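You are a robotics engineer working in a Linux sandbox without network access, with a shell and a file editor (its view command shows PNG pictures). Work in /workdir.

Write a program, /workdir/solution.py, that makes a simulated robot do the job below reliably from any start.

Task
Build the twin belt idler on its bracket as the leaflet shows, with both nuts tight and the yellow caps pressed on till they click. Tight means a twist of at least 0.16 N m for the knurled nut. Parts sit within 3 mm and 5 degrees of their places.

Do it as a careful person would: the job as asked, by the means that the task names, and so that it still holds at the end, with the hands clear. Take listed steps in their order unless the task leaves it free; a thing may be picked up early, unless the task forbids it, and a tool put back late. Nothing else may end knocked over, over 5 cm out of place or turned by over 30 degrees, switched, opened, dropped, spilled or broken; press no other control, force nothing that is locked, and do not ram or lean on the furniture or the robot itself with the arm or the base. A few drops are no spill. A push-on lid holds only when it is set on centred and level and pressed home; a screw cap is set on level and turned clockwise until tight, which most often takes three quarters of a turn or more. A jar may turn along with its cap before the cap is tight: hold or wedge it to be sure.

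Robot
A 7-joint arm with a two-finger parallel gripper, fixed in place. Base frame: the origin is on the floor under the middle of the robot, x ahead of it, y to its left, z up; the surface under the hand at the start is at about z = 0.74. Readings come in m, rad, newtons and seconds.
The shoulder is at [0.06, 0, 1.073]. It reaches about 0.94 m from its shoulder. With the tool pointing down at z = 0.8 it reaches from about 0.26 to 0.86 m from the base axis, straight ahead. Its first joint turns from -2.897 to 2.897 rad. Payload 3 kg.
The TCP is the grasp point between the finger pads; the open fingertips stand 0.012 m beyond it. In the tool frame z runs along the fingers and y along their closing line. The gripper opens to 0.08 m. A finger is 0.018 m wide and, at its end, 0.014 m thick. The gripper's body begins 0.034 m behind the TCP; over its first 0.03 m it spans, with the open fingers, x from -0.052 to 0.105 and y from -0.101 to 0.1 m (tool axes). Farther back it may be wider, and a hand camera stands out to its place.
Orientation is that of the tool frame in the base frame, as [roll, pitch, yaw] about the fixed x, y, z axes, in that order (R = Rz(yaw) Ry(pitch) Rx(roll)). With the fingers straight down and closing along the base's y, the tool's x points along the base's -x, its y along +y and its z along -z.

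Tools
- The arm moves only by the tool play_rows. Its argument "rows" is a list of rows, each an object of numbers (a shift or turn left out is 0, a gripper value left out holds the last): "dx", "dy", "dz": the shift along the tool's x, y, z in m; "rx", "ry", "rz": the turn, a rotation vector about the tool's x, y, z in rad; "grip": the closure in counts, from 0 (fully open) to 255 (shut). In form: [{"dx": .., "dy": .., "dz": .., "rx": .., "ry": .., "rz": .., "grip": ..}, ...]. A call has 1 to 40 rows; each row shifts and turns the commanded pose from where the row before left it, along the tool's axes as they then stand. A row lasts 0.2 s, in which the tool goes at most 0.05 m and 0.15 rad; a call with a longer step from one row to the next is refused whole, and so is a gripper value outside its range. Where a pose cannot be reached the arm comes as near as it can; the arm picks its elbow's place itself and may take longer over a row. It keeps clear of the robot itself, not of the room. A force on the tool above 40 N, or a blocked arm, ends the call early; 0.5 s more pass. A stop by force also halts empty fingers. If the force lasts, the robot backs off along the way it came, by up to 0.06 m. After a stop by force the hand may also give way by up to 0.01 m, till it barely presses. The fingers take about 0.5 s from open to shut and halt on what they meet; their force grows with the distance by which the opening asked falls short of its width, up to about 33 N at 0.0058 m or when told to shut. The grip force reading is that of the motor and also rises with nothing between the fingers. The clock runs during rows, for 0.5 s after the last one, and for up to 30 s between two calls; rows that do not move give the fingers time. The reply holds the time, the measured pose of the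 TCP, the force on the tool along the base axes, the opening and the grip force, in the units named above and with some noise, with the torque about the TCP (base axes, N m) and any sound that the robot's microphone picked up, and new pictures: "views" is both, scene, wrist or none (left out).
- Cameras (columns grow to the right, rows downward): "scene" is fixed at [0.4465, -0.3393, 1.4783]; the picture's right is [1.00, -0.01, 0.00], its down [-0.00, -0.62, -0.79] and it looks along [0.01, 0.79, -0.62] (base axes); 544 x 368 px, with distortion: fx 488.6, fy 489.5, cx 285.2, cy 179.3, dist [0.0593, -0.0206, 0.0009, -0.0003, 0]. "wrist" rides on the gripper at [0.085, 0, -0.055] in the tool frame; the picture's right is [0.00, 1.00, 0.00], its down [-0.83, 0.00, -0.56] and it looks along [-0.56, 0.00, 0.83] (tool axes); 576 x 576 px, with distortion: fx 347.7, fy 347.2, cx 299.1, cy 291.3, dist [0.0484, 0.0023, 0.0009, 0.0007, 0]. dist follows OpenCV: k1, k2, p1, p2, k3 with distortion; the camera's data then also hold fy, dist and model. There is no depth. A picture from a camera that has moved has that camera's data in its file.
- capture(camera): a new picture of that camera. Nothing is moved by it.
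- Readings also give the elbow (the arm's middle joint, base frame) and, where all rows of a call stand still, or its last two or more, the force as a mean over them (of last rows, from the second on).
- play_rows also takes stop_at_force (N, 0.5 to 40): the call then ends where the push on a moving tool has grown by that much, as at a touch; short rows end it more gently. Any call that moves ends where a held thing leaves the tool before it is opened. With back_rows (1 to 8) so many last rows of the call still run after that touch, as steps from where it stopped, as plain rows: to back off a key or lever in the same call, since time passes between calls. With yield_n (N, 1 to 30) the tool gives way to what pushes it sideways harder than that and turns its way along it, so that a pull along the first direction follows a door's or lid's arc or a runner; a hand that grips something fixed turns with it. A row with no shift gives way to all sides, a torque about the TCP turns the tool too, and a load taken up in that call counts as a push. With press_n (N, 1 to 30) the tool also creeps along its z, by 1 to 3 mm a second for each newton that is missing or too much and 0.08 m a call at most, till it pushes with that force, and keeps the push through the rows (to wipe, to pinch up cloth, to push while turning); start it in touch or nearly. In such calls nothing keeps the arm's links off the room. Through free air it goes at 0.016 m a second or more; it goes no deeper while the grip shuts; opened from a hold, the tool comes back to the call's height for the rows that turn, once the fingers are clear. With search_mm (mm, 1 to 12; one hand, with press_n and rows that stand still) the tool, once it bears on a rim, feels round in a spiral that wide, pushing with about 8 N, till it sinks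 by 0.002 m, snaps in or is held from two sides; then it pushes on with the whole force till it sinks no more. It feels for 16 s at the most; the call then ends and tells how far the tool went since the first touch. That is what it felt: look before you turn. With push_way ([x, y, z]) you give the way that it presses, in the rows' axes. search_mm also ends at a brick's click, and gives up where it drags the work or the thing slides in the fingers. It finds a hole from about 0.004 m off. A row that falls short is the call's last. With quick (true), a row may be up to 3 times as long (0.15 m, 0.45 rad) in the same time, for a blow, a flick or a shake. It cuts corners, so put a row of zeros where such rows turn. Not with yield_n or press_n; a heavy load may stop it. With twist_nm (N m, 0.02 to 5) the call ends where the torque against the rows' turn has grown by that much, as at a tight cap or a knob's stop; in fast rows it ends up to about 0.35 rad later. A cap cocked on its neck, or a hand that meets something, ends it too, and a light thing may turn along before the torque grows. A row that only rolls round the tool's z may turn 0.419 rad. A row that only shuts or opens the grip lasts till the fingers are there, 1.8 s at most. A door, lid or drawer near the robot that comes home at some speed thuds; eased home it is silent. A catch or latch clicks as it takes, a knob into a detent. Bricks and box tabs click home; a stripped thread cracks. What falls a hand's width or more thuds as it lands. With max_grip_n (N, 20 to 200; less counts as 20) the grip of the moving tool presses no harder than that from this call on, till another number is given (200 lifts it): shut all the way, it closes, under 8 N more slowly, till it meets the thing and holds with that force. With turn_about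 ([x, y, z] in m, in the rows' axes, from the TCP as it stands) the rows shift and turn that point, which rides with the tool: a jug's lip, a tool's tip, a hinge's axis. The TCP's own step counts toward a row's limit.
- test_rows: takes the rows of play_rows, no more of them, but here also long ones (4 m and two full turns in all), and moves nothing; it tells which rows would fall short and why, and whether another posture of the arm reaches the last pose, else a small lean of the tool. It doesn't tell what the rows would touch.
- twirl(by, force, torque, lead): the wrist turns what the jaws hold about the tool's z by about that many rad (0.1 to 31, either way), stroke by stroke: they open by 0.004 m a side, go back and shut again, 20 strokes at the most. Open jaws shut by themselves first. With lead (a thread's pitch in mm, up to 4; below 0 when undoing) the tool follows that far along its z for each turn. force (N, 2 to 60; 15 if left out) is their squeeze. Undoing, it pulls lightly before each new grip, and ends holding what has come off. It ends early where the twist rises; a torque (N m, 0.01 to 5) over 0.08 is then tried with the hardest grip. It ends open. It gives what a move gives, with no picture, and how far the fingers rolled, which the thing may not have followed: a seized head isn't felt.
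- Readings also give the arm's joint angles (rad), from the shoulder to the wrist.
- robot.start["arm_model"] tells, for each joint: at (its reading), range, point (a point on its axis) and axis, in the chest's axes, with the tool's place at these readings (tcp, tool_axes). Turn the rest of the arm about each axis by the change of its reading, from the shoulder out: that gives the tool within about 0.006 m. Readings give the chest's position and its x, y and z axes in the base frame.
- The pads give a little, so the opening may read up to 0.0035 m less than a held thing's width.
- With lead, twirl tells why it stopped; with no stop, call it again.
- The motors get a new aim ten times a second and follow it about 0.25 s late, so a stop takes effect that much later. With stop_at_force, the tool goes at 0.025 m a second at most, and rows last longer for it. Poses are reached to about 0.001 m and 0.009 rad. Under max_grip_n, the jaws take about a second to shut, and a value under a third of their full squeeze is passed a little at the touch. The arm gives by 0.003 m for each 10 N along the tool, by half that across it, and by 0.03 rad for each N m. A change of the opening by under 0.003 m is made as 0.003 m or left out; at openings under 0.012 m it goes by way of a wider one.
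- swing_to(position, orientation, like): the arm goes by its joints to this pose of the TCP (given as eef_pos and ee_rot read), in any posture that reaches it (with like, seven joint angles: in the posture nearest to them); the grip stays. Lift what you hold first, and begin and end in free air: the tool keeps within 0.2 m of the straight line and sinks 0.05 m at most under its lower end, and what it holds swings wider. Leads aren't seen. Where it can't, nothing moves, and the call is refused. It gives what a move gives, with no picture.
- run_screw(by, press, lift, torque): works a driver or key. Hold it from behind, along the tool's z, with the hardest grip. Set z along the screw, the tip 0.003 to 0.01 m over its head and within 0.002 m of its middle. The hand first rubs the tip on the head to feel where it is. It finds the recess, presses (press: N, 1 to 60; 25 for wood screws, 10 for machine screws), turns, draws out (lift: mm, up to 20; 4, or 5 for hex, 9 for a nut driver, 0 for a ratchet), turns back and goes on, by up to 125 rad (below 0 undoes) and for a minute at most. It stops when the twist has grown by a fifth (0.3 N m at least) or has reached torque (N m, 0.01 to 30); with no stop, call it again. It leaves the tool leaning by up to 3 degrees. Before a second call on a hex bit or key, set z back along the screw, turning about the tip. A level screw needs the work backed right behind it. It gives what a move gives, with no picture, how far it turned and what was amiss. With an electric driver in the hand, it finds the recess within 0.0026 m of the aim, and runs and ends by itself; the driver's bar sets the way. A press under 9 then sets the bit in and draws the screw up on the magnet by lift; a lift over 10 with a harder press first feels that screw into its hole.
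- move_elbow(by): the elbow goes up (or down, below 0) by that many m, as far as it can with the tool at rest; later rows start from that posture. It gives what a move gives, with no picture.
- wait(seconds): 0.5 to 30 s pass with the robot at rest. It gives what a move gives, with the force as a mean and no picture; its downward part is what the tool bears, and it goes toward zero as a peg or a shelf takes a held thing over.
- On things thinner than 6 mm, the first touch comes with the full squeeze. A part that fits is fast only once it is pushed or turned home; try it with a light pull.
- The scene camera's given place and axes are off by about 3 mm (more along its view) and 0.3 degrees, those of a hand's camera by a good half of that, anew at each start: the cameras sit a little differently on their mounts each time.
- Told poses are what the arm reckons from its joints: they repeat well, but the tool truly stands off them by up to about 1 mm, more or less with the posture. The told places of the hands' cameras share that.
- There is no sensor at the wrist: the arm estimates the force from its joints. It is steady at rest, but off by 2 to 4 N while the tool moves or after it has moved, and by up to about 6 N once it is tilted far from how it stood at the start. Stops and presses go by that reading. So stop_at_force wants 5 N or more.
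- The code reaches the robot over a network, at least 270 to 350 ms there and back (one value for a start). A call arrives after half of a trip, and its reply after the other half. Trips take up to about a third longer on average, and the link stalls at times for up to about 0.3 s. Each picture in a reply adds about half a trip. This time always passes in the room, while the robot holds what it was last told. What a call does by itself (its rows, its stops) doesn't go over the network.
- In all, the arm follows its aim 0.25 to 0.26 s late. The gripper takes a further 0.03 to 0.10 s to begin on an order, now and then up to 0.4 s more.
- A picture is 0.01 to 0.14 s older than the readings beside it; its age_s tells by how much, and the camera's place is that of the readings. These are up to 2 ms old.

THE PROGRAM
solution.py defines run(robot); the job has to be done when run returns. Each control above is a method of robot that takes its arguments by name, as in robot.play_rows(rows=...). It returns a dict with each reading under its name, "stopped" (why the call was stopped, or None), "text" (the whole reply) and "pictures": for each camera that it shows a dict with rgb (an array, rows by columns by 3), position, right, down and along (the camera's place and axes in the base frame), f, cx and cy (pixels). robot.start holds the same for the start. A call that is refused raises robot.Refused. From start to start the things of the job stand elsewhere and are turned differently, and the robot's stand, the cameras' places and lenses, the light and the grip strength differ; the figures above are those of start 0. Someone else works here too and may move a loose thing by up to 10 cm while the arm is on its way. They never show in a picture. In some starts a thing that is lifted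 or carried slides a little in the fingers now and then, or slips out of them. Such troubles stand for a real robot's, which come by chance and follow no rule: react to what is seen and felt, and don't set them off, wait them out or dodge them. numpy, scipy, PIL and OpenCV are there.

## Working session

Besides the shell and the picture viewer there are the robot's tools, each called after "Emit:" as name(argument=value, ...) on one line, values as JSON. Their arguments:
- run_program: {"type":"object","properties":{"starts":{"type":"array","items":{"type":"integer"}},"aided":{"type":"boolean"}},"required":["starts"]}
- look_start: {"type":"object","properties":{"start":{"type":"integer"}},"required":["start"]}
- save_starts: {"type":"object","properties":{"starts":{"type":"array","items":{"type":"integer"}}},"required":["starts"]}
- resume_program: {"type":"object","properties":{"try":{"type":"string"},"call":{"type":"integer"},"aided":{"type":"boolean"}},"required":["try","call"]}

Start 0 reads:
clock: 0.0
eef_pos: [0.0741, 0.4201, 0.991]
ee_rot: [3.142, 0.0, 3.138]
contact_force: [0.0, 0.0, 0.0]
torque: [0.0, 0.0, 0.0]
gripper_width: 0.08
grip_force: 0.0
joint angles: [1.229, -0.283, 0.312, 2.59, 0.117, 0.826, 1.45]
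elbow: [0.0321, -0.004, 1.398]
chest position: [0.0001, 0.0002, 1.0729]
chest axes: [[1.0, 0.0, 0.0], [0.0, 1.0, 0.0], [0.0, 0.0, 1.0]]
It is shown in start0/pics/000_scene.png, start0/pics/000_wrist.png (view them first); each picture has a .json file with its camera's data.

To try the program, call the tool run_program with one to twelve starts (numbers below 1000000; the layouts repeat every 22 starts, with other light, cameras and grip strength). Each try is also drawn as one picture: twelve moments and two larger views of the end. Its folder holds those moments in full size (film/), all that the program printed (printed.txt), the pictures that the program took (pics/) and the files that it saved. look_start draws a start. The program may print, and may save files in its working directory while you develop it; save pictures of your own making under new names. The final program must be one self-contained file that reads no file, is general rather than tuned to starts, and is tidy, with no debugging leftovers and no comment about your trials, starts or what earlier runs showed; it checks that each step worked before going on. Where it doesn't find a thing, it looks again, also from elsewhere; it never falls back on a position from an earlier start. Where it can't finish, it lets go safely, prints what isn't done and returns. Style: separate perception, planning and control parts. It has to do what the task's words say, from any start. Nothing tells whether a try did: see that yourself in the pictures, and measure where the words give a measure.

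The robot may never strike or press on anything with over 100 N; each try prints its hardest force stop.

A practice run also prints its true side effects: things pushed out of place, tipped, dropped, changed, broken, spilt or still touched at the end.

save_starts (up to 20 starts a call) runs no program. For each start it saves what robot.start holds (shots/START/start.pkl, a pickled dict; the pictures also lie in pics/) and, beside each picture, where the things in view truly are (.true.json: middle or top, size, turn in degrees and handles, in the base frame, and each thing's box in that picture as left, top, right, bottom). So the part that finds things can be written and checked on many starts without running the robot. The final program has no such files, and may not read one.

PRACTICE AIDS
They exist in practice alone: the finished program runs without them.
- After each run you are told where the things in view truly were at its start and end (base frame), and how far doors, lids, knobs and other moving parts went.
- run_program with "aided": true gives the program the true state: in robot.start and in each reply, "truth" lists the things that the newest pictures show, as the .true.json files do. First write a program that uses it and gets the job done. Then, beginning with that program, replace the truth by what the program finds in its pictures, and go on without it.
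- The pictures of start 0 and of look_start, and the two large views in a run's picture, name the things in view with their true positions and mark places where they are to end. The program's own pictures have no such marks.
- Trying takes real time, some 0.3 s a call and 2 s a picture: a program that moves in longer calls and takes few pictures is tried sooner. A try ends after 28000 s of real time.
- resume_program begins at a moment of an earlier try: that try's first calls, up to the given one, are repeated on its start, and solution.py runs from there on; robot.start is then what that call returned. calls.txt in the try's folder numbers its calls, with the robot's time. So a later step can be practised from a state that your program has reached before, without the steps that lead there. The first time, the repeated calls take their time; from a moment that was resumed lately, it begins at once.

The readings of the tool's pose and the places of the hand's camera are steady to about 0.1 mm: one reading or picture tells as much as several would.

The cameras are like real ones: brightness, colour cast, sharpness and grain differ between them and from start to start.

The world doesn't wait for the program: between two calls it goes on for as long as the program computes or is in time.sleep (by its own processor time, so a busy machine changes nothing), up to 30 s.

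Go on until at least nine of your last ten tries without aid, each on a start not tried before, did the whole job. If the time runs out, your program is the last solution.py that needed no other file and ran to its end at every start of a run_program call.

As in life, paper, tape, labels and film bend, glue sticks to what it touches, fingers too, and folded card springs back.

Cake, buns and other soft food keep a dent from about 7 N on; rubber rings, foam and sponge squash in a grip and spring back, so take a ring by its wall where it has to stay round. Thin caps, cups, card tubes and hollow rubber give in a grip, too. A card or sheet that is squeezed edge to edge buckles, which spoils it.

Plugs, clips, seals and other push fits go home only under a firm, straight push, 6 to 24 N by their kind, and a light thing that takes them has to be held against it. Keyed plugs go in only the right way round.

```bash
cd /workdir; ls -laR . | head -50; cat start0/pics/*.json; nproc; python3 -c "import cv2, scipy, numpy; print(cv2.__version__, scipy.__version__, numpy.__version__)"
```

```text
.:
total 16
drwxr-xr-x  4 agent agent 4096 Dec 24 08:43 .
drwxr-xr-x 22 root  root  4096 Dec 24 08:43 ..
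drwxr-xr-x  2 agent agent 4096 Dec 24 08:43 pics
drwxr-xr-x  3 agent agent 4096 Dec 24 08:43 start0

./pics:
total 8
drwxr-xr-x 2 agent agent 4096 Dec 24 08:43 .
drwxr-xr-x 4 agent agent 4096 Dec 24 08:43 ..

./start0:
total 12
drwxr-xr-x 3 agent agent 4096 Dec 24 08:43 .
drwxr-xr-x 4 agent agent 4096 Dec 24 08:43 ..
drwxr-xr-x 2 agent agent 4096 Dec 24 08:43 pics

./start0/pics:
total 828
drwxr-xr-x 2 agent agent   4096 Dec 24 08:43 .
drwxr-xr-x 3 agent agent   4096 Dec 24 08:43 ..
-rw-r--r-- 1 agent agent    272 Jan  1  1970 000_scene.json
-rw-r--r-- 1 agent agent 303593 Jan  1  1970 000_scene.png
-rw-r--r-- 1 agent agent    272 Jan  1  1970 000_wrist.json
-rw-r--r-- 1 agent agent 521700 Jan  1  1970 000_wrist.png
{"position": [0.4465, -0.3393, 1.4783], "right": [1.0, -0.0065, 0.0], "down": [-0.004, -0.6182, -0.786], "along": [0.0051, 0.786, -0.6182], "f": 488.6, "cx": 285.2, "cy": 179.3, "fy": 489.5, "dist": [0.0593, -0.0206, 0.0009, -0.0003, 0], "model": "radial", "age_s": 0.106}{"position": [-0.0108, 0.4205, 1.0468], "right": [0.0042, 1.0, 0.0008], "down": [0.8279, -0.0041, 0.561], "along": [0.561, -0.0016, -0.8279], "f": 347.7, "cx": 299.1, "cy": 291.3, "fy": 347.2, "dist": [0.0484, 0.0023, 0.0009, 0.0007, 0], "model": "radial", "age_s": 0.035}2
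4.12.0 1.16.1 2.3.5
```

View /workdir/start0/pics/000_scene.png

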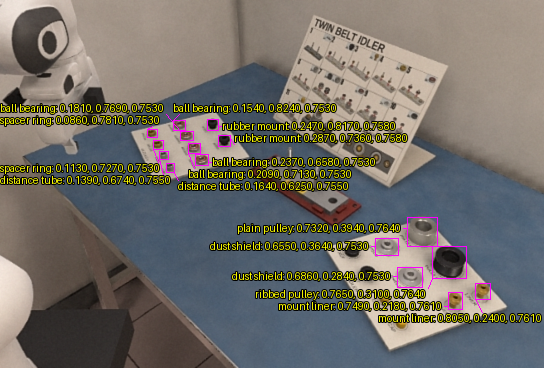

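View /workdir/start0/pics/000_wrist.png

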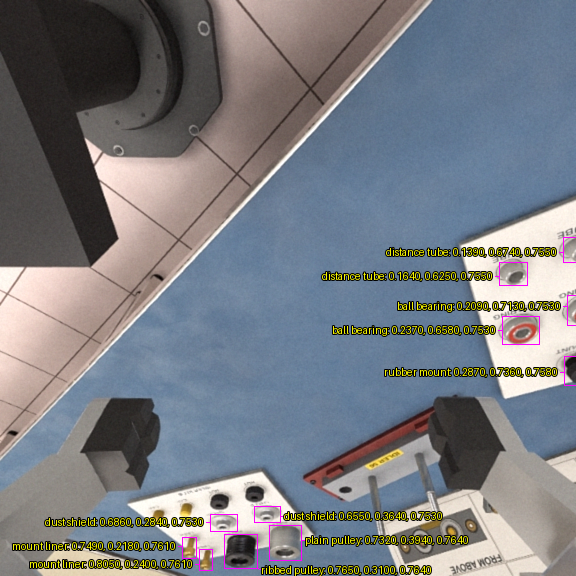

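Emit:
save_starts(starts=[0,1,2,3,4,5,6,7,8,9])

```text
shots/0: start.pkl, pics/000_scene.true.json, pics/000_wrist.true.json
shots/1: start.pkl, pics/000_scene.true.json, pics/000_wrist.true.json
shots/2: start.pkl, pics/000_scene.true.json, pics/000_wrist.true.json
shots/3: start.pkl, pics/000_scene.true.json, pics/000_wrist.true.json
shots/4: start.pkl, pics/000_scene.true.json, pics/000_wrist.true.json
shots/5: start.pkl, pics/000_scene.true.json, pics/000_wrist.true.json
shots/6: start.pkl, pics/000_scene.true.json, pics/000_wrist.true.json
shots/7: start.pkl, pics/000_scene.true.json, pics/000_wrist.true.json
shots/8: start.pkl, pics/000_scene.true.json, pics/000_wrist.true.json
shots/9: start.pkl, pics/000_scene.true.json, pics/000_wrist.true.json
```

Emit:
look_start(start=1)

```text
clock: 0.0
eef_pos: [0.4642, 0.1405, 1.0028]
ee_rot: [3.142, 0.0, -3.142]
contact_force: [0.0, 0.0, 0.0]
torque: [0.0, 0.0, 0.0]
gripper_width: 0.08
grip_force: 0.0
joint angles: [0.321, -0.267, 0.012, 2.553, 0.003, 0.855, 0.332]
elbow: [0.056, 0.0, 1.4]
chest position: [-0.0, -0.0001, 1.0729]
chest axes: [[1.0, 0.0, 0.0], [0.0, 1.0, 0.0], [0.0, 0.0, 1.0]]
pictures: runs/002_start1/pics/000_scene.png, runs/002_start1/pics/000_wrist.png
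```

```bash
cd /workdir; ls -R shots/0; cat shots/0/pics/000_scene.true.json; echo; cat shots/0/pics/000_wrist.true.json; python3 -c "
import pickle
d=pickle.load(open('shots/0/start.pkl','rb'))
for k,v in d.items():
    if k!='pictures': print(k,':',v)
for k,v in d['pictures'].items():
    print(k,{a:(b if a!='rgb' else b.shape) for a,b in v.items()})
"
```

```text
shots/0:
pics
start.pkl

shots/0/pics:
000_scene.json
000_scene.png
000_scene.true.json
000_wrist.json
000_wrist.png
000_wrist.true.json
{"time_s": 0.0, "things": [{"name": "spacer ring", "centre": [0.086, 0.781, 0.753], "size": [0.024, 0.024, 0.01], "yaw": -63.0, "tilt": 0, "foot_top_z": [0.748, 0.758], "box": [147, 129, 157, 137]}, {"name": "ball bearing", "centre": [0.154, 0.824, 0.753], "size": [0.032, 0.032, 0.01], "yaw": -63.0, "tilt": 0, "foot_top_z": [0.748, 0.758], "box": [173, 120, 185, 130]}, {"name": "ball bearing", "centre": [0.209, 0.713, 0.753], "size": [0.032, 0.032, 0.01], "yaw": -63.0, "tilt": 0, "foot_top_z": [0.748, 0.758], "box": [188, 143, 200, 153]}, {"name": "distance tube", "centre": [0.139, 0.674, 0.755], "size": [0.018, 0.018, 0.014], "yaw": -63.0, "tilt": 0, "foot_top_z": [0.748, 0.762], "box": [159, 151, 168, 159]}, {"name": "plain pulley", "centre": [0.732, 0.394, 0.764], "size": [0.056, 0.056, 0.032], "yaw": -69.0, "tilt": 0, "foot_top_z": [0.748, 0.78], "box": [407, 217, 437, 246]}, {"name": "dust shield", "centre": [0.655, 0.364, 0.753], "size": [0.046, 0.046, 0.01], "yaw": -69.0, "tilt": 0, "foot_top_z": [0.748, 0.758], "box": [375, 238, 398, 255]}, {"name": "rubber mount", "centre": [0.247, 0.817, 0.758], "size": [0.03, 0.03, 0.021], "yaw": -63.0, "tilt": 0, "foot_top_z": [0.748, 0.769], "box": [207, 119, 218, 130]}, {"name": "mount liner", "centre": [0.805, 0.24, 0.761],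 "size": [0.022, 0.022, 0.026], "yaw": -69.0, "tilt": 0, "foot_top_z": [0.748, 0.774], "box": [475, 283, 490, 299]}, {"name": "spacer ring", "centre": [0.113, 0.727, 0.753], "size": [0.024, 0.024, 0.01], "yaw": -63.0, "tilt": 0, "foot_top_z": [0.748, 0.758], "box": [153, 140, 163, 149]}, {"name": "ball bearing", "centre": [0.181, 0.769, 0.753], "size": [0.032, 0.032, 0.01], "yaw": -63.0, "tilt": 0, "foot_top_z": [0.748, 0.758], "box": [180, 131, 193, 140]}, {"name": "ball bearing", "centre": [0.237, 0.658, 0.753], "size": [0.032, 0.032, 0.01], "yaw": -63.0, "tilt": 0, "foot_top_z": [0.748, 0.758], "box": [195, 154, 208, 165]}, {"name": "distance tube", "centre": [0.164, 0.625, 0.755], "size": [0.018, 0.018, 0.014], "yaw": -63.0, "tilt": 0, "foot_top_z": [0.748, 0.762], "box": [166, 163, 174, 172]}, {"name": "ribbed pulley", "centre": [0.765, 0.31, 0.764], "size": [0.056, 0.056, 0.032], "yaw": -69.0, "tilt": 0, "foot_top_z": [0.748, 0.78], "box": [432, 246, 466, 278]}, {"name": "dust shield", "centre": [0.686, 0.284, 0.753], "size": [0.046, 0.046, 0.01], "yaw": -69.0, "tilt": 0, "foot_top_z": [0.748, 0.758], "box": [397, 267, 422, 287]}, {"name": "rubber mount", "centre": [0.287, 0.736, 0.758], "size": [0.03, 0.03, 0.021], "yaw": -63.0, "tilt": 0, "foot_top_z": [0.748, 0.769], "box": [218, 135, 230, 146]}, {"name": "mount liner", "centre": [0.749, 0.218, 0.761], "size": [0.022, 0.022, 0.026], "yaw": -69.0, "tilt": 0, "foot_top_z": [0.748, 0.774], "box": [448, 292, 462, 309]}]}
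{"time_s": 0.0, "things": [{"name": "spacer ring", "centre": [0.086, 0.781, 0.753], "size": [0.024, 0.024, 0.01], "yaw": -63.0, "tilt": 0, "foot_top_z": [0.748, 0.758]}, {"name": "ball bearing", "centre": [0.154, 0.824, 0.753], "size": [0.032, 0.032, 0.01], "yaw": -63.0, "tilt": 0, "foot_top_z": [0.748, 0.758]}, {"name": "ball bearing", "centre": [0.209, 0.713, 0.753], "size": [0.032, 0.032, 0.01], "yaw": -63.0, "tilt": 0, "foot_top_z": [0.748, 0.758], "box": [567, 295, 601, 325]}, {"name": "distance tube", "centre": [0.139, 0.674, 0.755], "size": [0.018, 0.018, 0.014], "yaw": -63.0, "tilt": 0, "foot_top_z": [0.748, 0.762], "box": [563, 237, 596, 262]}, {"name": "plain pulley", "centre": [0.732, 0.394, 0.764], "size": [0.056, 0.056, 0.032], "yaw": -69.0, "tilt": 0, "foot_top_z": [0.748, 0.78], "box": [269, 525, 301, 560]}, {"name": "dust shield", "centre": [0.655, 0.364, 0.753], "size": [0.046, 0.046, 0.01], "yaw": -69.0, "tilt": 0, "foot_top_z": [0.748, 0.758], "box": [254, 506, 280, 522]}, {"name": "rubber mount", "centre": [0.247, 0.817, 0.758], "size": [0.03, 0.03, 0.021], "yaw": -63.0, "tilt": 0, "foot_top_z": [0.748, 0.769]}, {"name": "mount liner", "centre": [0.805, 0.24, 0.761], "size": [0.022, 0.022, 0.026], "yaw": -69.0, "tilt": 0, "foot_top_z": [0.748, 0.774], "box": [199, 549, 212, 570]}, {"name": "spacer ring", "centre": [0.113, 0.727, 0.753], "size": [0.024, 0.024, 0.01], "yaw": -63.0, "tilt": 0, "foot_top_z": [0.748, 0.758]}, {"name": "ball bearing", "centre": [0.181, 0.769, 0.753], "size": [0.032, 0.032, 0.01], "yaw": -63.0, "tilt": 0, "foot_top_z": [0.748, 0.758]}, {"name": "ball bearing", "centre": [0.237, 0.658, 0.753], "size": [0.032, 0.032, 0.01], "yaw": -63.0, "tilt": 0, "foot_top_z": [0.748, 0.758], "box": [502, 316, 539, 344]}, {"name": "distance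 tube", "centre": [0.164, 0.625, 0.755], "size": [0.018, 0.018, 0.014], "yaw": -63.0, "tilt": 0, "foot_top_z": [0.748, 0.762], "box": [499, 262, 527, 285]}, {"name": "ribbed pulley", "centre": [0.765, 0.31, 0.764], "size": [0.056, 0.056, 0.032], "yaw": -69.0, "tilt": 0, "foot_top_z": [0.748, 0.78], "box": [224, 534, 257, 568]}, {"name": "dust shield", "centre": [0.686, 0.284, 0.753], "size": [0.046, 0.046, 0.01], "yaw": -69.0, "tilt": 0, "foot_top_z": [0.748, 0.758], "box": [210, 514, 237, 531]}, {"name": "rubber mount", "centre": [0.287, 0.736, 0.758], "size": [0.03, 0.03, 0.021], "yaw": -63.0, "tilt": 0, "foot_top_z": [0.748, 0.769], "box": [564, 356, 602, 385]}, {"name": "mount liner", "centre": [0.749, 0.218, 0.761], "size": [0.022, 0.022, 0.026], "yaw": -69.0, "tilt": 0, "foot_top_z": [0.748, 0.774], "box": [182, 537, 196, 558]}]}stopped : None
text : clock: 0.0
eef_pos: [0.0741, 0.4201, 0.991]
ee_rot: [3.142, 0.0, 3.138]
contact_force: [0.0, 0.0, 0.0]
torque: [0.0, 0.0, 0.0]
gripper_width: 0.08
grip_force: 0.0
joint angles: [1.229, -0.283, 0.312, 2.59, 0.117, 0.826, 1.45]
elbow: [0.0321, -0.004, 1.398]
chest position: [0.0001, 0.0002, 1.0729]
chest axes: [[1.0, 0.0, 0.0], [0.0, 1.0, 0.0], [0.0, 0.0, 1.0]]
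clock : 0.0
eef_pos : [0.0741, 0.4201, 0.991]
ee_rot : [3.142, 0.0, 3.138]
contact_force : [0.0, 0.0, 0.0]
torque : [0.0, 0.0, 0.0]
gripper_width : 0.08
grip_force : 0.0
joint angles : [1.229, -0.283, 0.312, 2.59, 0.117, 0.826, 1.45]
elbow : [0.0321, -0.004, 1.398]
chest position : [0.0001, 0.0002, 1.0729]
chest axes : [[1.0, 0.0, 0.0], [0.0, 1.0, 0.0], [0.0, 0.0, 1.0]]
arm_model : {'at': [1.22819, -0.28344, 0.31154, 2.59059, 0.11764, 0.82484, 1.45089], 'range': [[-2.86234, 2.86234], [-1.72788, 1.72788], [-2.86234, 2.86234], [0.10472, 3.03687], [-2.86234, 2.86234], [-0.57596, 3.12414], [-3.64774, 2.07694]], 'point': [[0.06, 0.0, 0.0], [0.06, 0.0, 0.0], [0.0303, -0.0833, 0.3034], [0.0318, -0.0037, 0.3254], [0.0635, 0.3326, 0.125], [0.0635, 0.3326, 0.125], [0.0742, 0.4199, 0.018]], 'axis': [[0.0, 0.0, 1.0], [-0.9419, 0.3359, 0.0], [-0.094, -0.2635, 0.9601], [-0.9954, 0.0426, -0.0857], [0.0896, 0.7291, -0.6786], [-0.9925, 0.1225, 0.0005], [-0.0004, 0.0002, -1.0]], 'slides': [False, False, False, False, False, False, False], 'tcp': [0.0741, 0.42, -0.082], 'tool_axes': [[-1.0, 0.0029, 0.0004], [0.0029, 1.0, 0.0002], [-0.0004, 0.0002, -1.0]]}
scene {'position': array([ 0.4465, -0.3393,  1.4783]), 'right': array([ 1.    , -0.0065,  0.    ]), 'down': array([-0.004 , -0.6182, -0.786 ]), 'along': array([ 0.0051,  0.786 , -0.6182]), 'f': 488.6, 'cx': 285.2, 'cy': 179.3, 'fy': 489.5, 'dist': array([ 0.0593, -0.0206,  0.0009, -0.0003,  0.    ]), 'model': 'radial', 'age_s': 0.106, 'rgb': (368, 544, 3)}
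wrist {'position': array([-0.0108,  0.4205,  1.0468]), 'right': array([4.2e-03, 1.0e+00, 8.0e-04]), 'down': array([ 0.8279, -0.0041,  0.561 ]), 'along': array([ 0.561 , -0.0016, -0.8279]), 'f': 347.7, 'cx': 299.1, 'cy': 291.3, 'fy': 347.2, 'dist': array([0.0484, 0.0023, 0.0009, 0.0007, 0.    ]), 'model': 'radial', 'age_s': 0.035, 'rgb': (576, 576, 3)}
```

View /workdir/runs/002_start1/pics/000_scene.png

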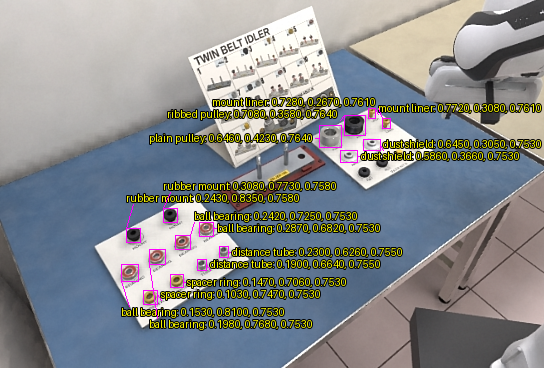

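View /workdir/runs/002_start1/pics/000_wrist.png

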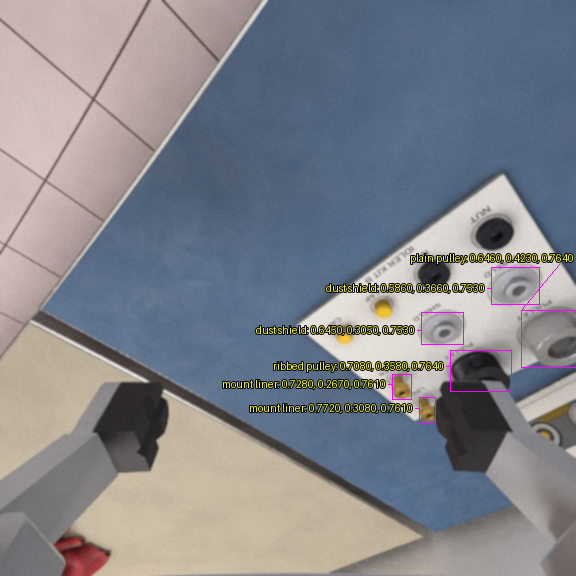

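```bash
cd /workdir; mkdir -p dev; cat > dev/mont.py <<'E'
import sys, cv2, numpy as np
out=sys.argv[1]; cols=int(sys.argv[2]); sc=float(sys.argv[3]); fs=sys.argv[4:]
ims=[cv2.imread(f) for f in fs]
ims=[cv2.resize(i,None,fx=sc,fy=sc,interpolation=cv2.INTER_CUBIC if sc>1 else cv2.INTER_AREA) for i in ims]
h=max(i.shape[0] for i in ims); w=max(i.shape[1] for i in ims)
rows=(len(ims)+cols-1)//cols
M=np.zeros((rows*h,cols*w,3),np.uint8)
for k,(i,f) in enumerate(zip(ims,fs)):
    cv2.putText(i,f[-30:],(3,14),0,0.45,(0,255,255),1)
    M[k//cols*h:k//cols*h+i.shape[0],k%cols*w:k%cols*w+i.shape[1]]=i
cv2.imwrite(out,M)
E
python3 dev/mont.py pics/m_scene.png 3 1 shots/{0..8}/pics/000_scene.png; python3 dev/mont.py pics/m_wrist.png 3 0.9 shots/{0..8}/pics/000_wrist.png
for i in 0 1 2 3 4 5 6 7 8 9; do python3 -c "
import json,pickle
d=pickle.load(open('shots/$i/start.pkl','rb'))
print($i,d['eef_pos'],d['ee_rot'],d['chest position'],d['pictures']['scene']['position'],d['pictures']['scene']['rgb'].shape,d['pictures']['wrist']['f'],d['pictures']['wrist']['rgb'].shape)
t=json.load(open('shots/$i/pics/000_scene.true.json'))
print([ (x['name'],x['centre'],x['yaw']) for x in t['things']], [k for k in t if k!='things'])
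"; done
```

```text
0 [0.0741, 0.4201, 0.991] [3.142, 0.0, 3.138] [0.0001, 0.0002, 1.0729] [ 0.4465 -0.3393  1.4783] (368, 544, 3) 347.7 (576, 576, 3)
[('spacer ring', [0.086, 0.781, 0.753], -63.0), ('ball bearing', [0.154, 0.824, 0.753], -63.0), ('ball bearing', [0.209, 0.713, 0.753], -63.0), ('distance tube', [0.139, 0.674, 0.755], -63.0), ('plain pulley', [0.732, 0.394, 0.764], -69.0), ('dust shield', [0.655, 0.364, 0.753], -69.0), ('rubber mount', [0.247, 0.817, 0.758], -63.0), ('mount liner', [0.805, 0.24, 0.761], -69.0), ('spacer ring', [0.113, 0.727, 0.753], -63.0), ('ball bearing', [0.181, 0.769, 0.753], -63.0), ('ball bearing', [0.237, 0.658, 0.753], -63.0), ('distance tube', [0.164, 0.625, 0.755], -63.0), ('ribbed pulley', [0.765, 0.31, 0.764], -69.0), ('dust shield', [0.686, 0.284, 0.753], -69.0), ('rubber mount', [0.287, 0.736, 0.758], -63.0), ('mount liner', [0.749, 0.218, 0.761], -69.0)] ['time_s']
1 [0.4642, 0.1405, 1.0028] [3.142, 0.0, -3.142] [-0.0, -0.0001, 1.0729] [-0.3045  0.4094  1.5471] (368, 544, 3) 347.7 (576, 576, 3)
[('spacer ring', [0.103, 0.747, 0.753], -44.0), ('ball bearing', [0.153, 0.81, 0.753], -44.0), ('ball bearing', [0.242, 0.725, 0.753], -44.0), ('distance tube', [0.19, 0.664, 0.755], -44.0), ('plain pulley', [0.646, 0.423, 0.764], -46.0), ('dust shield', [0.586, 0.366, 0.753], -46.0), ('rubber mount', [0.243, 0.835, 0.758], -44.0), ('mount liner', [0.772, 0.308, 0.761], -46.0), ('spacer ring', [0.147, 0.706, 0.753], -44.0), ('ball bearing', [0.198, 0.768, 0.753], -44.0), ('ball bearing', [0.287, 0.682, 0.753], -44.0), ('distance tube', [0.23, 0.626, 0.755], -44.0), ('ribbed pulley', [0.708, 0.358, 0.764], -46.0), ('dust shield', [0.645, 0.305, 0.753], -46.0), ('rubber mount', [0.308, 0.773, 0.758], -44.0), ('mount liner', [0.728, 0.267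, 0.761], -46.0)] ['time_s']
2 [0.0908, 0.4657, 1.0722] [3.142, 0.0, 3.141] [-0.0003, 0.0, 1.0729] [ 0.4093 -0.0911  1.7008] (368, 544, 3) 347.7 (576, 576, 3)
[('spacer ring', [0.116, 0.685, 0.753], -13.0), ('ball bearing', [0.126, 0.764, 0.753], -13.0), ('ball bearing', [0.247, 0.737, 0.753], -13.0), ('distance tube', [0.233, 0.658, 0.755], -13.0), ('plain pulley', [0.724, 0.422, 0.764], -64.0), ('dust shield', [0.651, 0.386, 0.753], -64.0), ('rubber mount', [0.19, 0.832, 0.758], -13.0), ('mount liner', [0.809, 0.274, 0.761], -64.0), ('spacer ring', [0.174, 0.671, 0.753], -13.0), ('ball bearing', [0.186, 0.751, 0.753], -13.0), ('ball bearing', [0.307, 0.723, 0.753], -13.0), ('distance tube', [0.286, 0.646, 0.755], -13.0), ('ribbed pulley', [0.764, 0.341, 0.764], -64.0), ('dust shield', [0.688, 0.31, 0.753], -64.0), ('rubber mount', [0.278, 0.812, 0.758], -13.0), ('mount liner', [0.755, 0.248, 0.761], -64.0)] ['time_s']
3 [0.3927, 0.2841, 0.9893] [3.142, -0.002, 3.138] [-0.0, 0.0, 1.073] [ 0.816  -0.207   1.4972] (368, 544, 3) 347.7 (576, 576, 3)
[('ball bearing', [0.167, 0.788, 0.753], -43.0), ('ball bearing', [0.257, 0.703, 0.753], -43.0), ('distance tube', [0.205, 0.642, 0.755], -43.0), ('plain pulley', [0.701, 0.414, 0.764], -32.0), ('dust shield', [0.658, 0.344, 0.753], -32.0), ('rubber mount', [0.256, 0.813, 0.758], -43.0), ('mount liner', [0.852, 0.335, 0.761], -32.0), ('ball bearing', [0.212, 0.745, 0.753], -43.0), ('ball bearing', [0.302, 0.661, 0.753], -43.0), ('distance tube', [0.245, 0.604, 0.755], -43.0), ('ribbed pulley', [0.778, 0.367, 0.764], -32.0), ('dust shield', [0.731, 0.3, 0.753], -32.0), ('rubber mount', [0.322, 0.752, 0.758], -43.0), ('mount liner', [0.821, 0.284, 0.761], -32.0), ('knurled nut', [0.609, 0.288, 0.754], -32.0), ('thread cap', [0.717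, 0.221, 0.755], -32.0)] ['time_s']
4 [0.427, 0.3176, 1.0258] [-3.142, 0.002, 3.14] [0.0001, 0.0, 1.073] [ 0.5844 -0.6152  1.6023] (368, 544, 3) 347.7 (576, 576, 3)
[('spacer ring', [0.123, 0.761, 0.753], -54.0), ('ball bearing', [0.183, 0.814, 0.753], -54.0), ('ball bearing', [0.256, 0.713, 0.753], -54.0), ('distance tube', [0.193, 0.663, 0.755], -54.0), ('plain pulley', [0.703, 0.408, 0.764], -68.0), ('dust shield', [0.627, 0.378, 0.753], -68.0), ('rubber mount', [0.276, 0.822, 0.758], -54.0), ('mount liner', [0.777, 0.254, 0.761], -68.0), ('spacer ring', [0.158, 0.712, 0.753], -54.0), ('ball bearing', [0.22, 0.764, 0.753], -54.0), ('ball bearing', [0.292, 0.663, 0.753], -54.0), ('distance tube', [0.225, 0.619, 0.755], -54.0), ('ribbed pulley', [0.736, 0.324, 0.764], -68.0), ('dust shield', [0.658, 0.298, 0.753], -68.0), ('mount liner', [0.721, 0.232, 0.761], -68.0), ('knurled nut', [0.553, 0.362, 0.754], -68.0)] ['time_s']
5 [0.3932, 0.3853, 1.0842] [3.141, 0.0, 3.142] [-0.0001, 0.0001, 1.073] [ 0.0826 -0.3123  1.5991] (368, 544, 3) 347.7 (576, 576, 3)
[('spacer ring', [0.658, 0.501, 0.753], -113.0), ('ball bearing', [0.734, 0.476, 0.753], -113.0), ('ball bearing', [0.685, 0.363, 0.753], -113.0), ('distance tube', [0.61, 0.391, 0.755], -113.0), ('plain pulley', [0.711, -0.178, 0.764], -100.0), ('dust shield', [0.63, -0.164, 0.753], -100.0), ('rubber mount', [0.789, 0.4, 0.758], -113.0), ('mount liner', [0.692, -0.348, 0.761], -100.0), ('spacer ring', [0.634, 0.446, 0.753], -113.0), ('ball bearing', [0.71, 0.419, 0.753], -113.0), ('ball bearing', [0.66, 0.306, 0.753], -113.0), ('distance tube', [0.588, 0.34, 0.755], -113.0), ('ribbed pulley', [0.695, -0.267, 0.764], -100.0), ('dust shield', [0.615, -0.247, 0.753], -100.0), ('rubber mount', [0.753, 0.318, 0.758], -113.0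), ('mount liner', [0.633, -0.337, 0.761], -100.0)] ['time_s']
6 [0.423, 0.2425, 1.008] [-3.141, 0.0, 3.142] [0.0, -0.0, 1.073] [-0.2305  0.6442  1.609 ] (368, 544, 3) 347.7 (576, 576, 3)
[('spacer ring', [0.109, 0.694, 0.753], -22.0), ('ball bearing', [0.132, 0.771, 0.753], -22.0), ('ball bearing', [0.247, 0.724, 0.753], -22.0), ('distance tube', [0.22, 0.649, 0.755], -22.0), ('plain pulley', [0.692, 0.451, 0.764], -50.0), ('dust shield', [0.629, 0.398, 0.753], -50.0), ('rubber mount', [0.207, 0.827, 0.758], -22.0), ('mount liner', [0.811, 0.328, 0.761], -50.0), ('spacer ring', [0.165, 0.671, 0.753], -22.0), ('ball bearing', [0.19, 0.748, 0.753], -22.0), ('ball bearing', [0.304, 0.7, 0.753], -22.0), ('distance tube', [0.271, 0.628, 0.755], -22.0), ('ribbed pulley', [0.75, 0.382, 0.764], -50.0), ('dust shield', [0.684, 0.333, 0.753], -50.0), ('rubber mount', [0.291, 0.793, 0.758], -22.0), ('mount liner', [0.765, 0.29, 0.761], -50.0)] ['time_s']
7 [0.0145, 0.533, 1.0354] [3.142, -0.002, 3.138] [-0.0, -0.0001, 1.073] [0.2906 0.2474 1.8389] (368, 544, 3) 347.7 (576, 576, 3)
[('spacer ring', [0.104, 0.745, 0.753], -36.0), ('ball bearing', [0.144, 0.815, 0.753], -36.0), ('ball bearing', [0.245, 0.742, 0.753], -36.0), ('distance tube', [0.201, 0.675, 0.755], -36.0), ('plain pulley', [0.675, 0.389, 0.764], -42.0), ('dust shield', [0.62, 0.328, 0.753], -42.0), ('rubber mount', [0.23, 0.851, 0.758], -36.0), ('mount liner', [0.81, 0.285, 0.761], -42.0), ('spacer ring', [0.153, 0.71, 0.753], -36.0), ('ball bearing', [0.195, 0.778, 0.753], -36.0), ('ball bearing', [0.295, 0.706, 0.753], -36.0), ('distance tube', [0.246, 0.643, 0.755], -36.0), ('ribbed pulley', [0.742, 0.329, 0.764], -42.0), ('dust shield', [0.684, 0.271, 0.753], -42.0), ('rubber mount', [0.303, 0.798, 0.758], -36.0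), ('mount liner', [0.77, 0.24, 0.761], -42.0)] ['time_s']
8 [0.4146, 0.1264, 1.0671] [3.142, 0.0, -3.14] [0.0002, -0.0001, 1.0731] [ 0.1993 -0.5208  1.5122] (368, 544, 3) 347.7 (576, 576, 3)
[('spacer ring', [0.631, 0.476, 0.753], -100.0), ('ball bearing', [0.711, 0.469, 0.753], -100.0), ('ball bearing', [0.689, 0.347, 0.753], -100.0), ('distance tube', [0.609, 0.358, 0.755], -100.0), ('plain pulley', [0.809, -0.166, 0.764], -83.0), ('dust shield', [0.727, -0.176, 0.753], -83.0), ('rubber mount', [0.781, 0.408, 0.758], -100.0), ('mount liner', [0.841, -0.334, 0.761], -83.0), ('spacer ring', [0.62, 0.417, 0.753], -100.0), ('ball bearing', [0.7, 0.408, 0.753], -100.0), ('ball bearing', [0.678, 0.286, 0.753], -100.0), ('distance tube', [0.599, 0.304, 0.755], -100.0), ('ribbed pulley', [0.819, -0.256, 0.764], -83.0), ('dust shield', [0.737, -0.26, 0.753], -83.0), ('rubber mount', [0.765, 0.319, 0.758], -100.0), ('mount liner', [0.781, -0.341, 0.761], -83.0)] ['time_s']
9 [0.4263, -0.3185, 0.9887] [-3.142, 0.0, -3.141] [-0.0001, -0.0001, 1.073] [ 0.4144 -0.5251  1.6625] (368, 544, 3) 347.7 (576, 576, 3)
[('spacer ring', [0.613, 0.454, 0.753], -92.0), ('ball bearing', [0.693, 0.46, 0.753], -92.0), ('ball bearing', [0.689, 0.336, 0.753], -92.0), ('distance tube', [0.609, 0.334, 0.755], -92.0), ('plain pulley', [0.777, -0.233, 0.764], -109.0), ('dust shield', [0.7, -0.205, 0.753], -109.0), ('rubber mount', [0.771, 0.41, 0.758], -92.0), ('mount liner', [0.732, -0.397, 0.761], -109.0), ('spacer ring', [0.611, 0.394, 0.753], -92.0), ('ball bearing', [0.691, 0.398, 0.753], -92.0), ('ball bearing', [0.688, 0.274, 0.753], -92.0), ('distance tube', [0.608, 0.279, 0.755], -92.0), ('ribbed pulley', [0.747, -0.318, 0.764], -109.0), ('dust shield', [0.671, -0.285, 0.753], -109.0), ('rubber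 mount', [0.769, 0.32, 0.758], -92.0), ('mount liner', [0.675, -0.377, 0.761], -109.0)] ['time_s']
```

View /workdir/pics/m_scene.png

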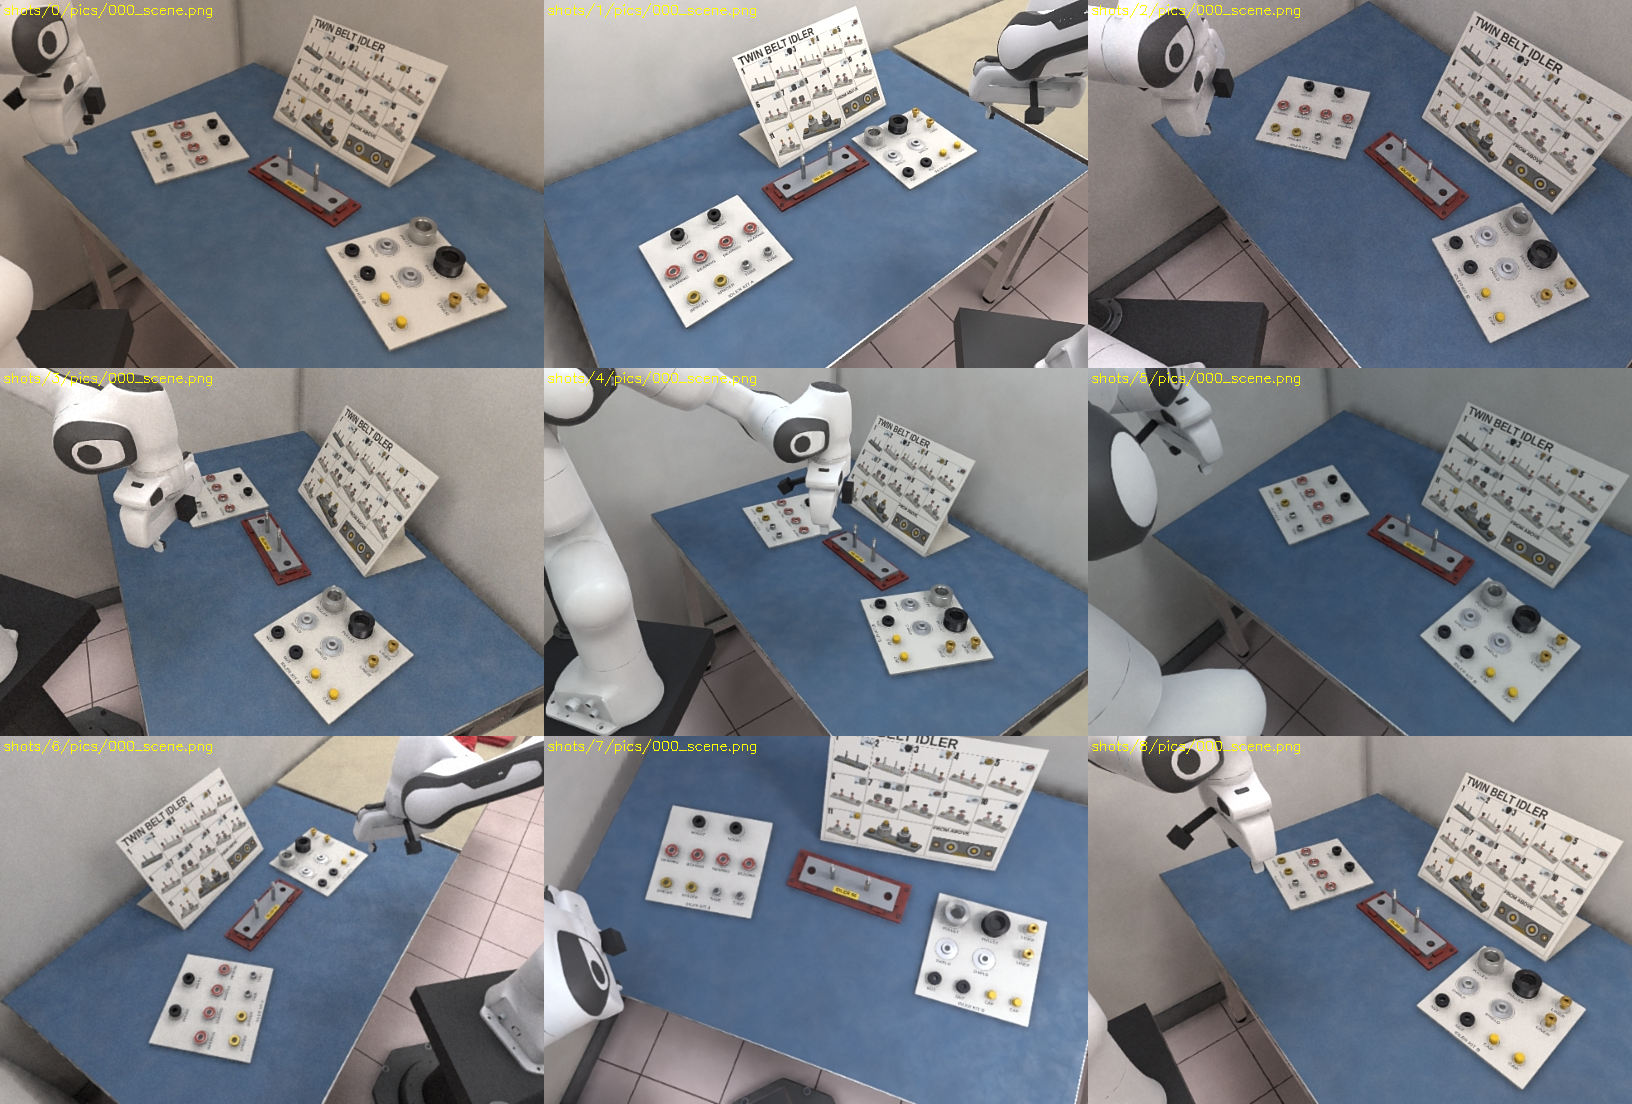

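View /workdir/pics/m_wrist.png

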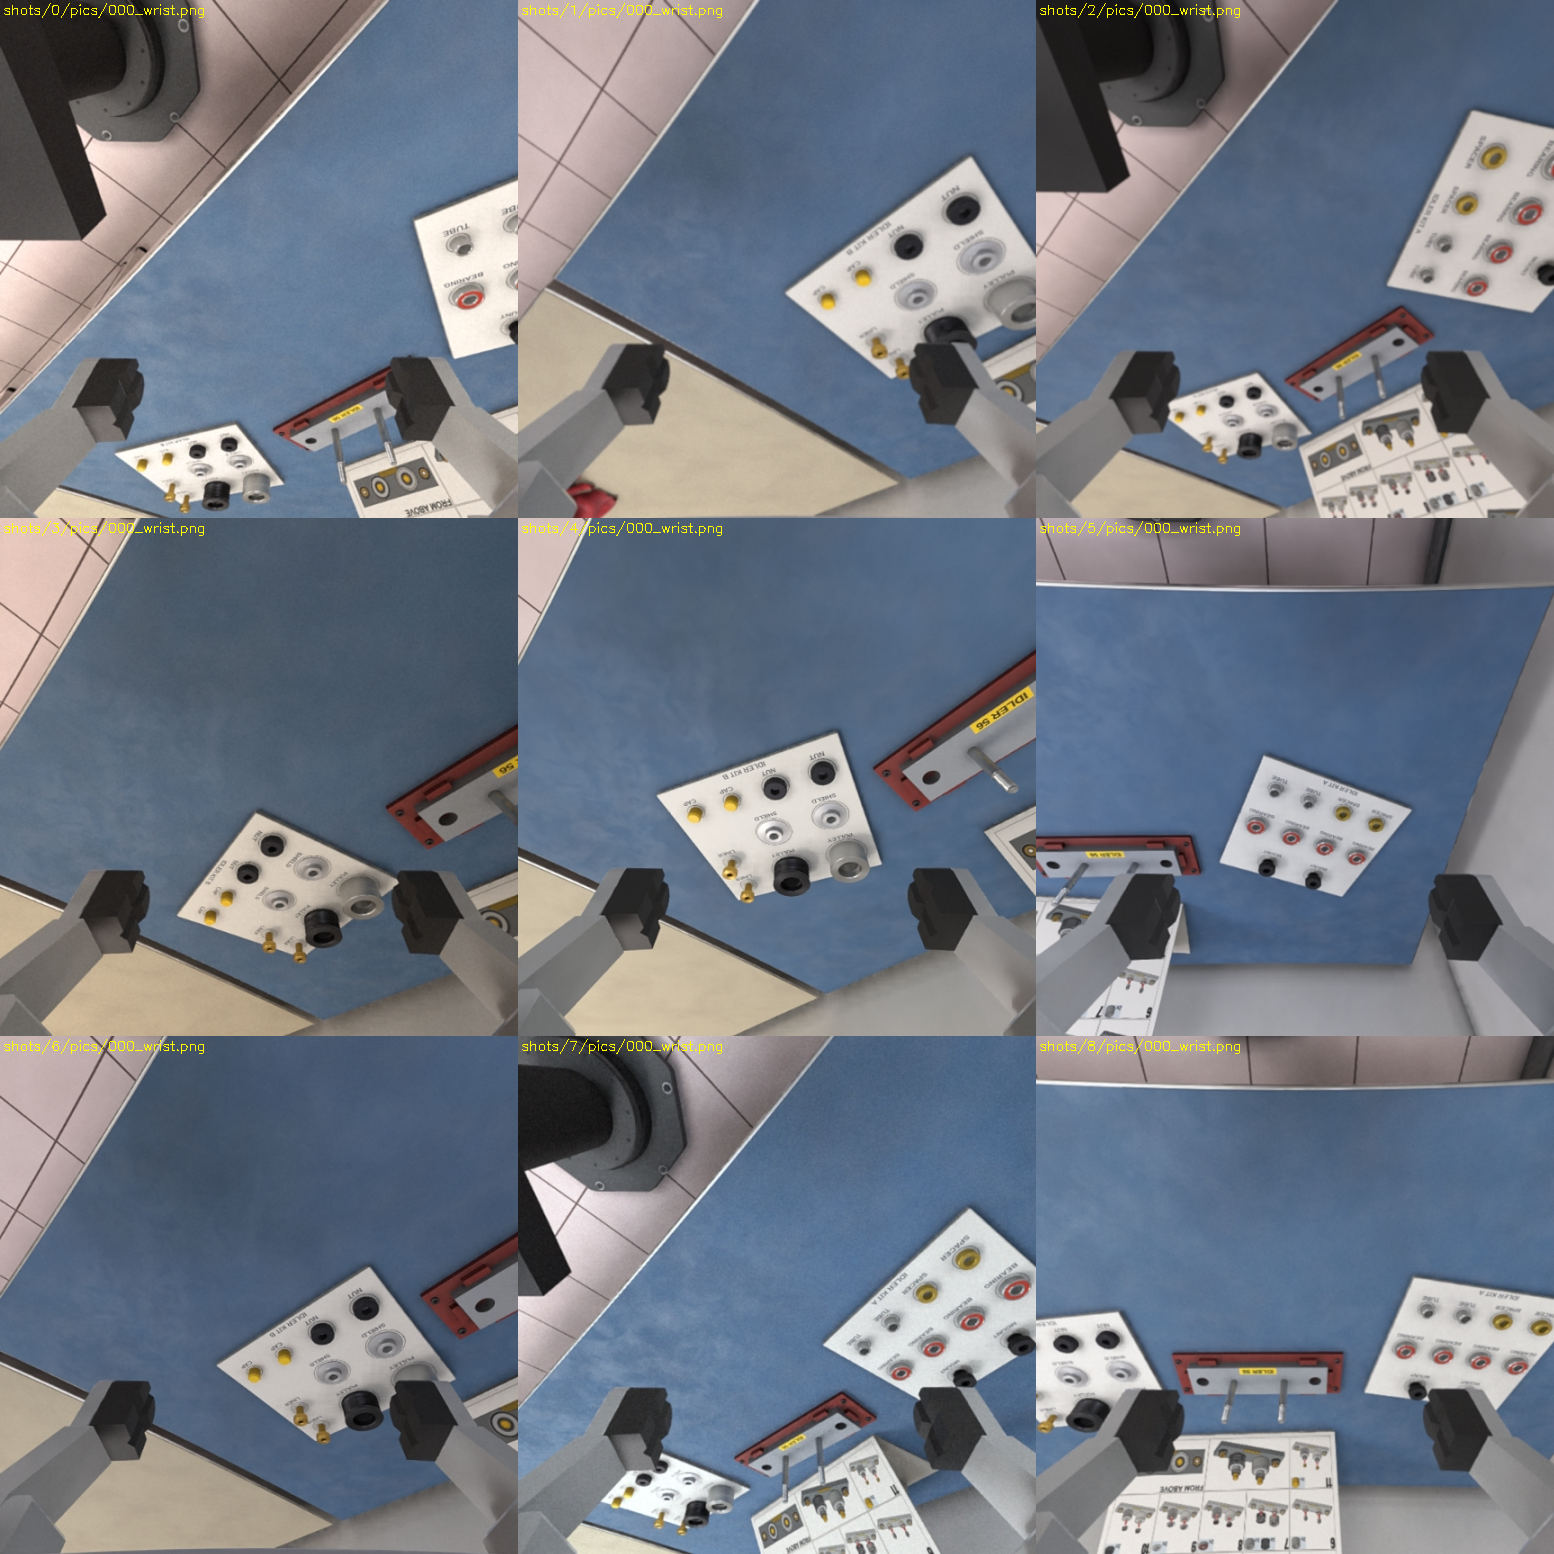

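Emit:
save_starts(starts=[10,11,12,13,14,15,16,17,18,19,20,21])

```text
shots/10: start.pkl, pics/000_scene.true.json, pics/000_wrist.true.json
shots/11: start.pkl, pics/000_scene.true.json, pics/000_wrist.true.json
shots/12: start.pkl, pics/000_scene.true.json, pics/000_wrist.true.json
shots/13: start.pkl, pics/000_scene.true.json, pics/000_wrist.true.json
shots/14: start.pkl, pics/000_scene.true.json, pics/000_wrist.true.json
shots/15: start.pkl, pics/000_scene.true.json, pics/000_wrist.true.json
shots/16: start.pkl, pics/000_scene.true.json, pics/000_wrist.true.json
shots/17: start.pkl, pics/000_scene.true.json, pics/000_wrist.true.json
shots/18: start.pkl, pics/000_scene.true.json, pics/000_wrist.true.json
shots/19: start.pkl, pics/000_scene.true.json, pics/000_wrist.true.json
shots/20: start.pkl, pics/000_scene.true.json, pics/000_wrist.true.json
shots/21: start.pkl, pics/000_scene.true.json, pics/000_wrist.true.json
```

```bash
cd /workdir; cat > dev/cam.py <<'E'
import numpy as np, cv2, json, pickle
class Cam:
    def __init__(s,p,rgb=None):
        s.rgb=p.get('rgb',rgb); s.pos=np.array(p['position'],float)
        s.R=np.array([p['right'],p['down'],p['along']],float)
        s.K=np.array([[p['f'],0,p['cx']],[0,p.get('fy',p['f']),p['cy']],[0,0,1]],float)
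        s.d=np.array(p.get('dist',[0]*5),float)
    def proj(s,P):
        P=np.atleast_2d(P); c=(P-s.pos)@s.R.T
        return cv2.projectPoints(c,np.zeros(3),np.zeros(3),s.K,s.d)[0][:,0]
    def ray(s,uv):
        n=cv2.undistortPoints(np.array(uv,float).reshape(-1,1,2),s.K,s.d)[:,0]
        return np.c_[n,np.ones(len(n))]@s.R
    def onz(s,uv,z):
        r=s.ray(uv); return s.pos+r*((z-s.pos[2])/r[:,2])[:,None]
def load(f):
    return Cam(json.load(open(f[:-4]+'.json')),cv2.imread(f)[...,::-1].copy())
E
python3 -c "
import sys; sys.path.insert(0,'dev')
from cam import *
c=load('shots/8/pics/000_wrist.png')
print(c.onz([[152,352],[340,352],[158,400],[336,400],[186,384],[307,384],[216,384],[276,384],[88,445],[332,440]],0.745))
c=load('shots/8/pics/000_scene.png')
print(c.onz([[1422-1088,895-736],[1563-1088,970-736]],0.745))
"
python3 dev/mont.py pics/m_scene.png 3 1 shots/{9..20}/pics/000_scene.png
```

```text
[[ 0.69578489 -0.09065605  0.745     ]
 [ 0.69627099  0.18725491  0.745     ]
 [ 0.80381621 -0.10552777  0.745     ]
 [ 0.80515233  0.1876802   0.745     ]
 [ 0.76578636 -0.05333085  0.745     ]
 [ 0.76648333  0.1391308   0.745     ]
 [ 0.76620775 -0.00596689  0.745     ]
 [ 0.76656112  0.08958882  0.745     ]
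 [ 0.92491487 -0.25622453  0.745     ]
 [ 0.91631199  0.18676793  0.745     ]]
[[ 0.86169455  0.11610796  0.745     ]
 [ 0.93437178 -0.27206589  0.745     ]]
```

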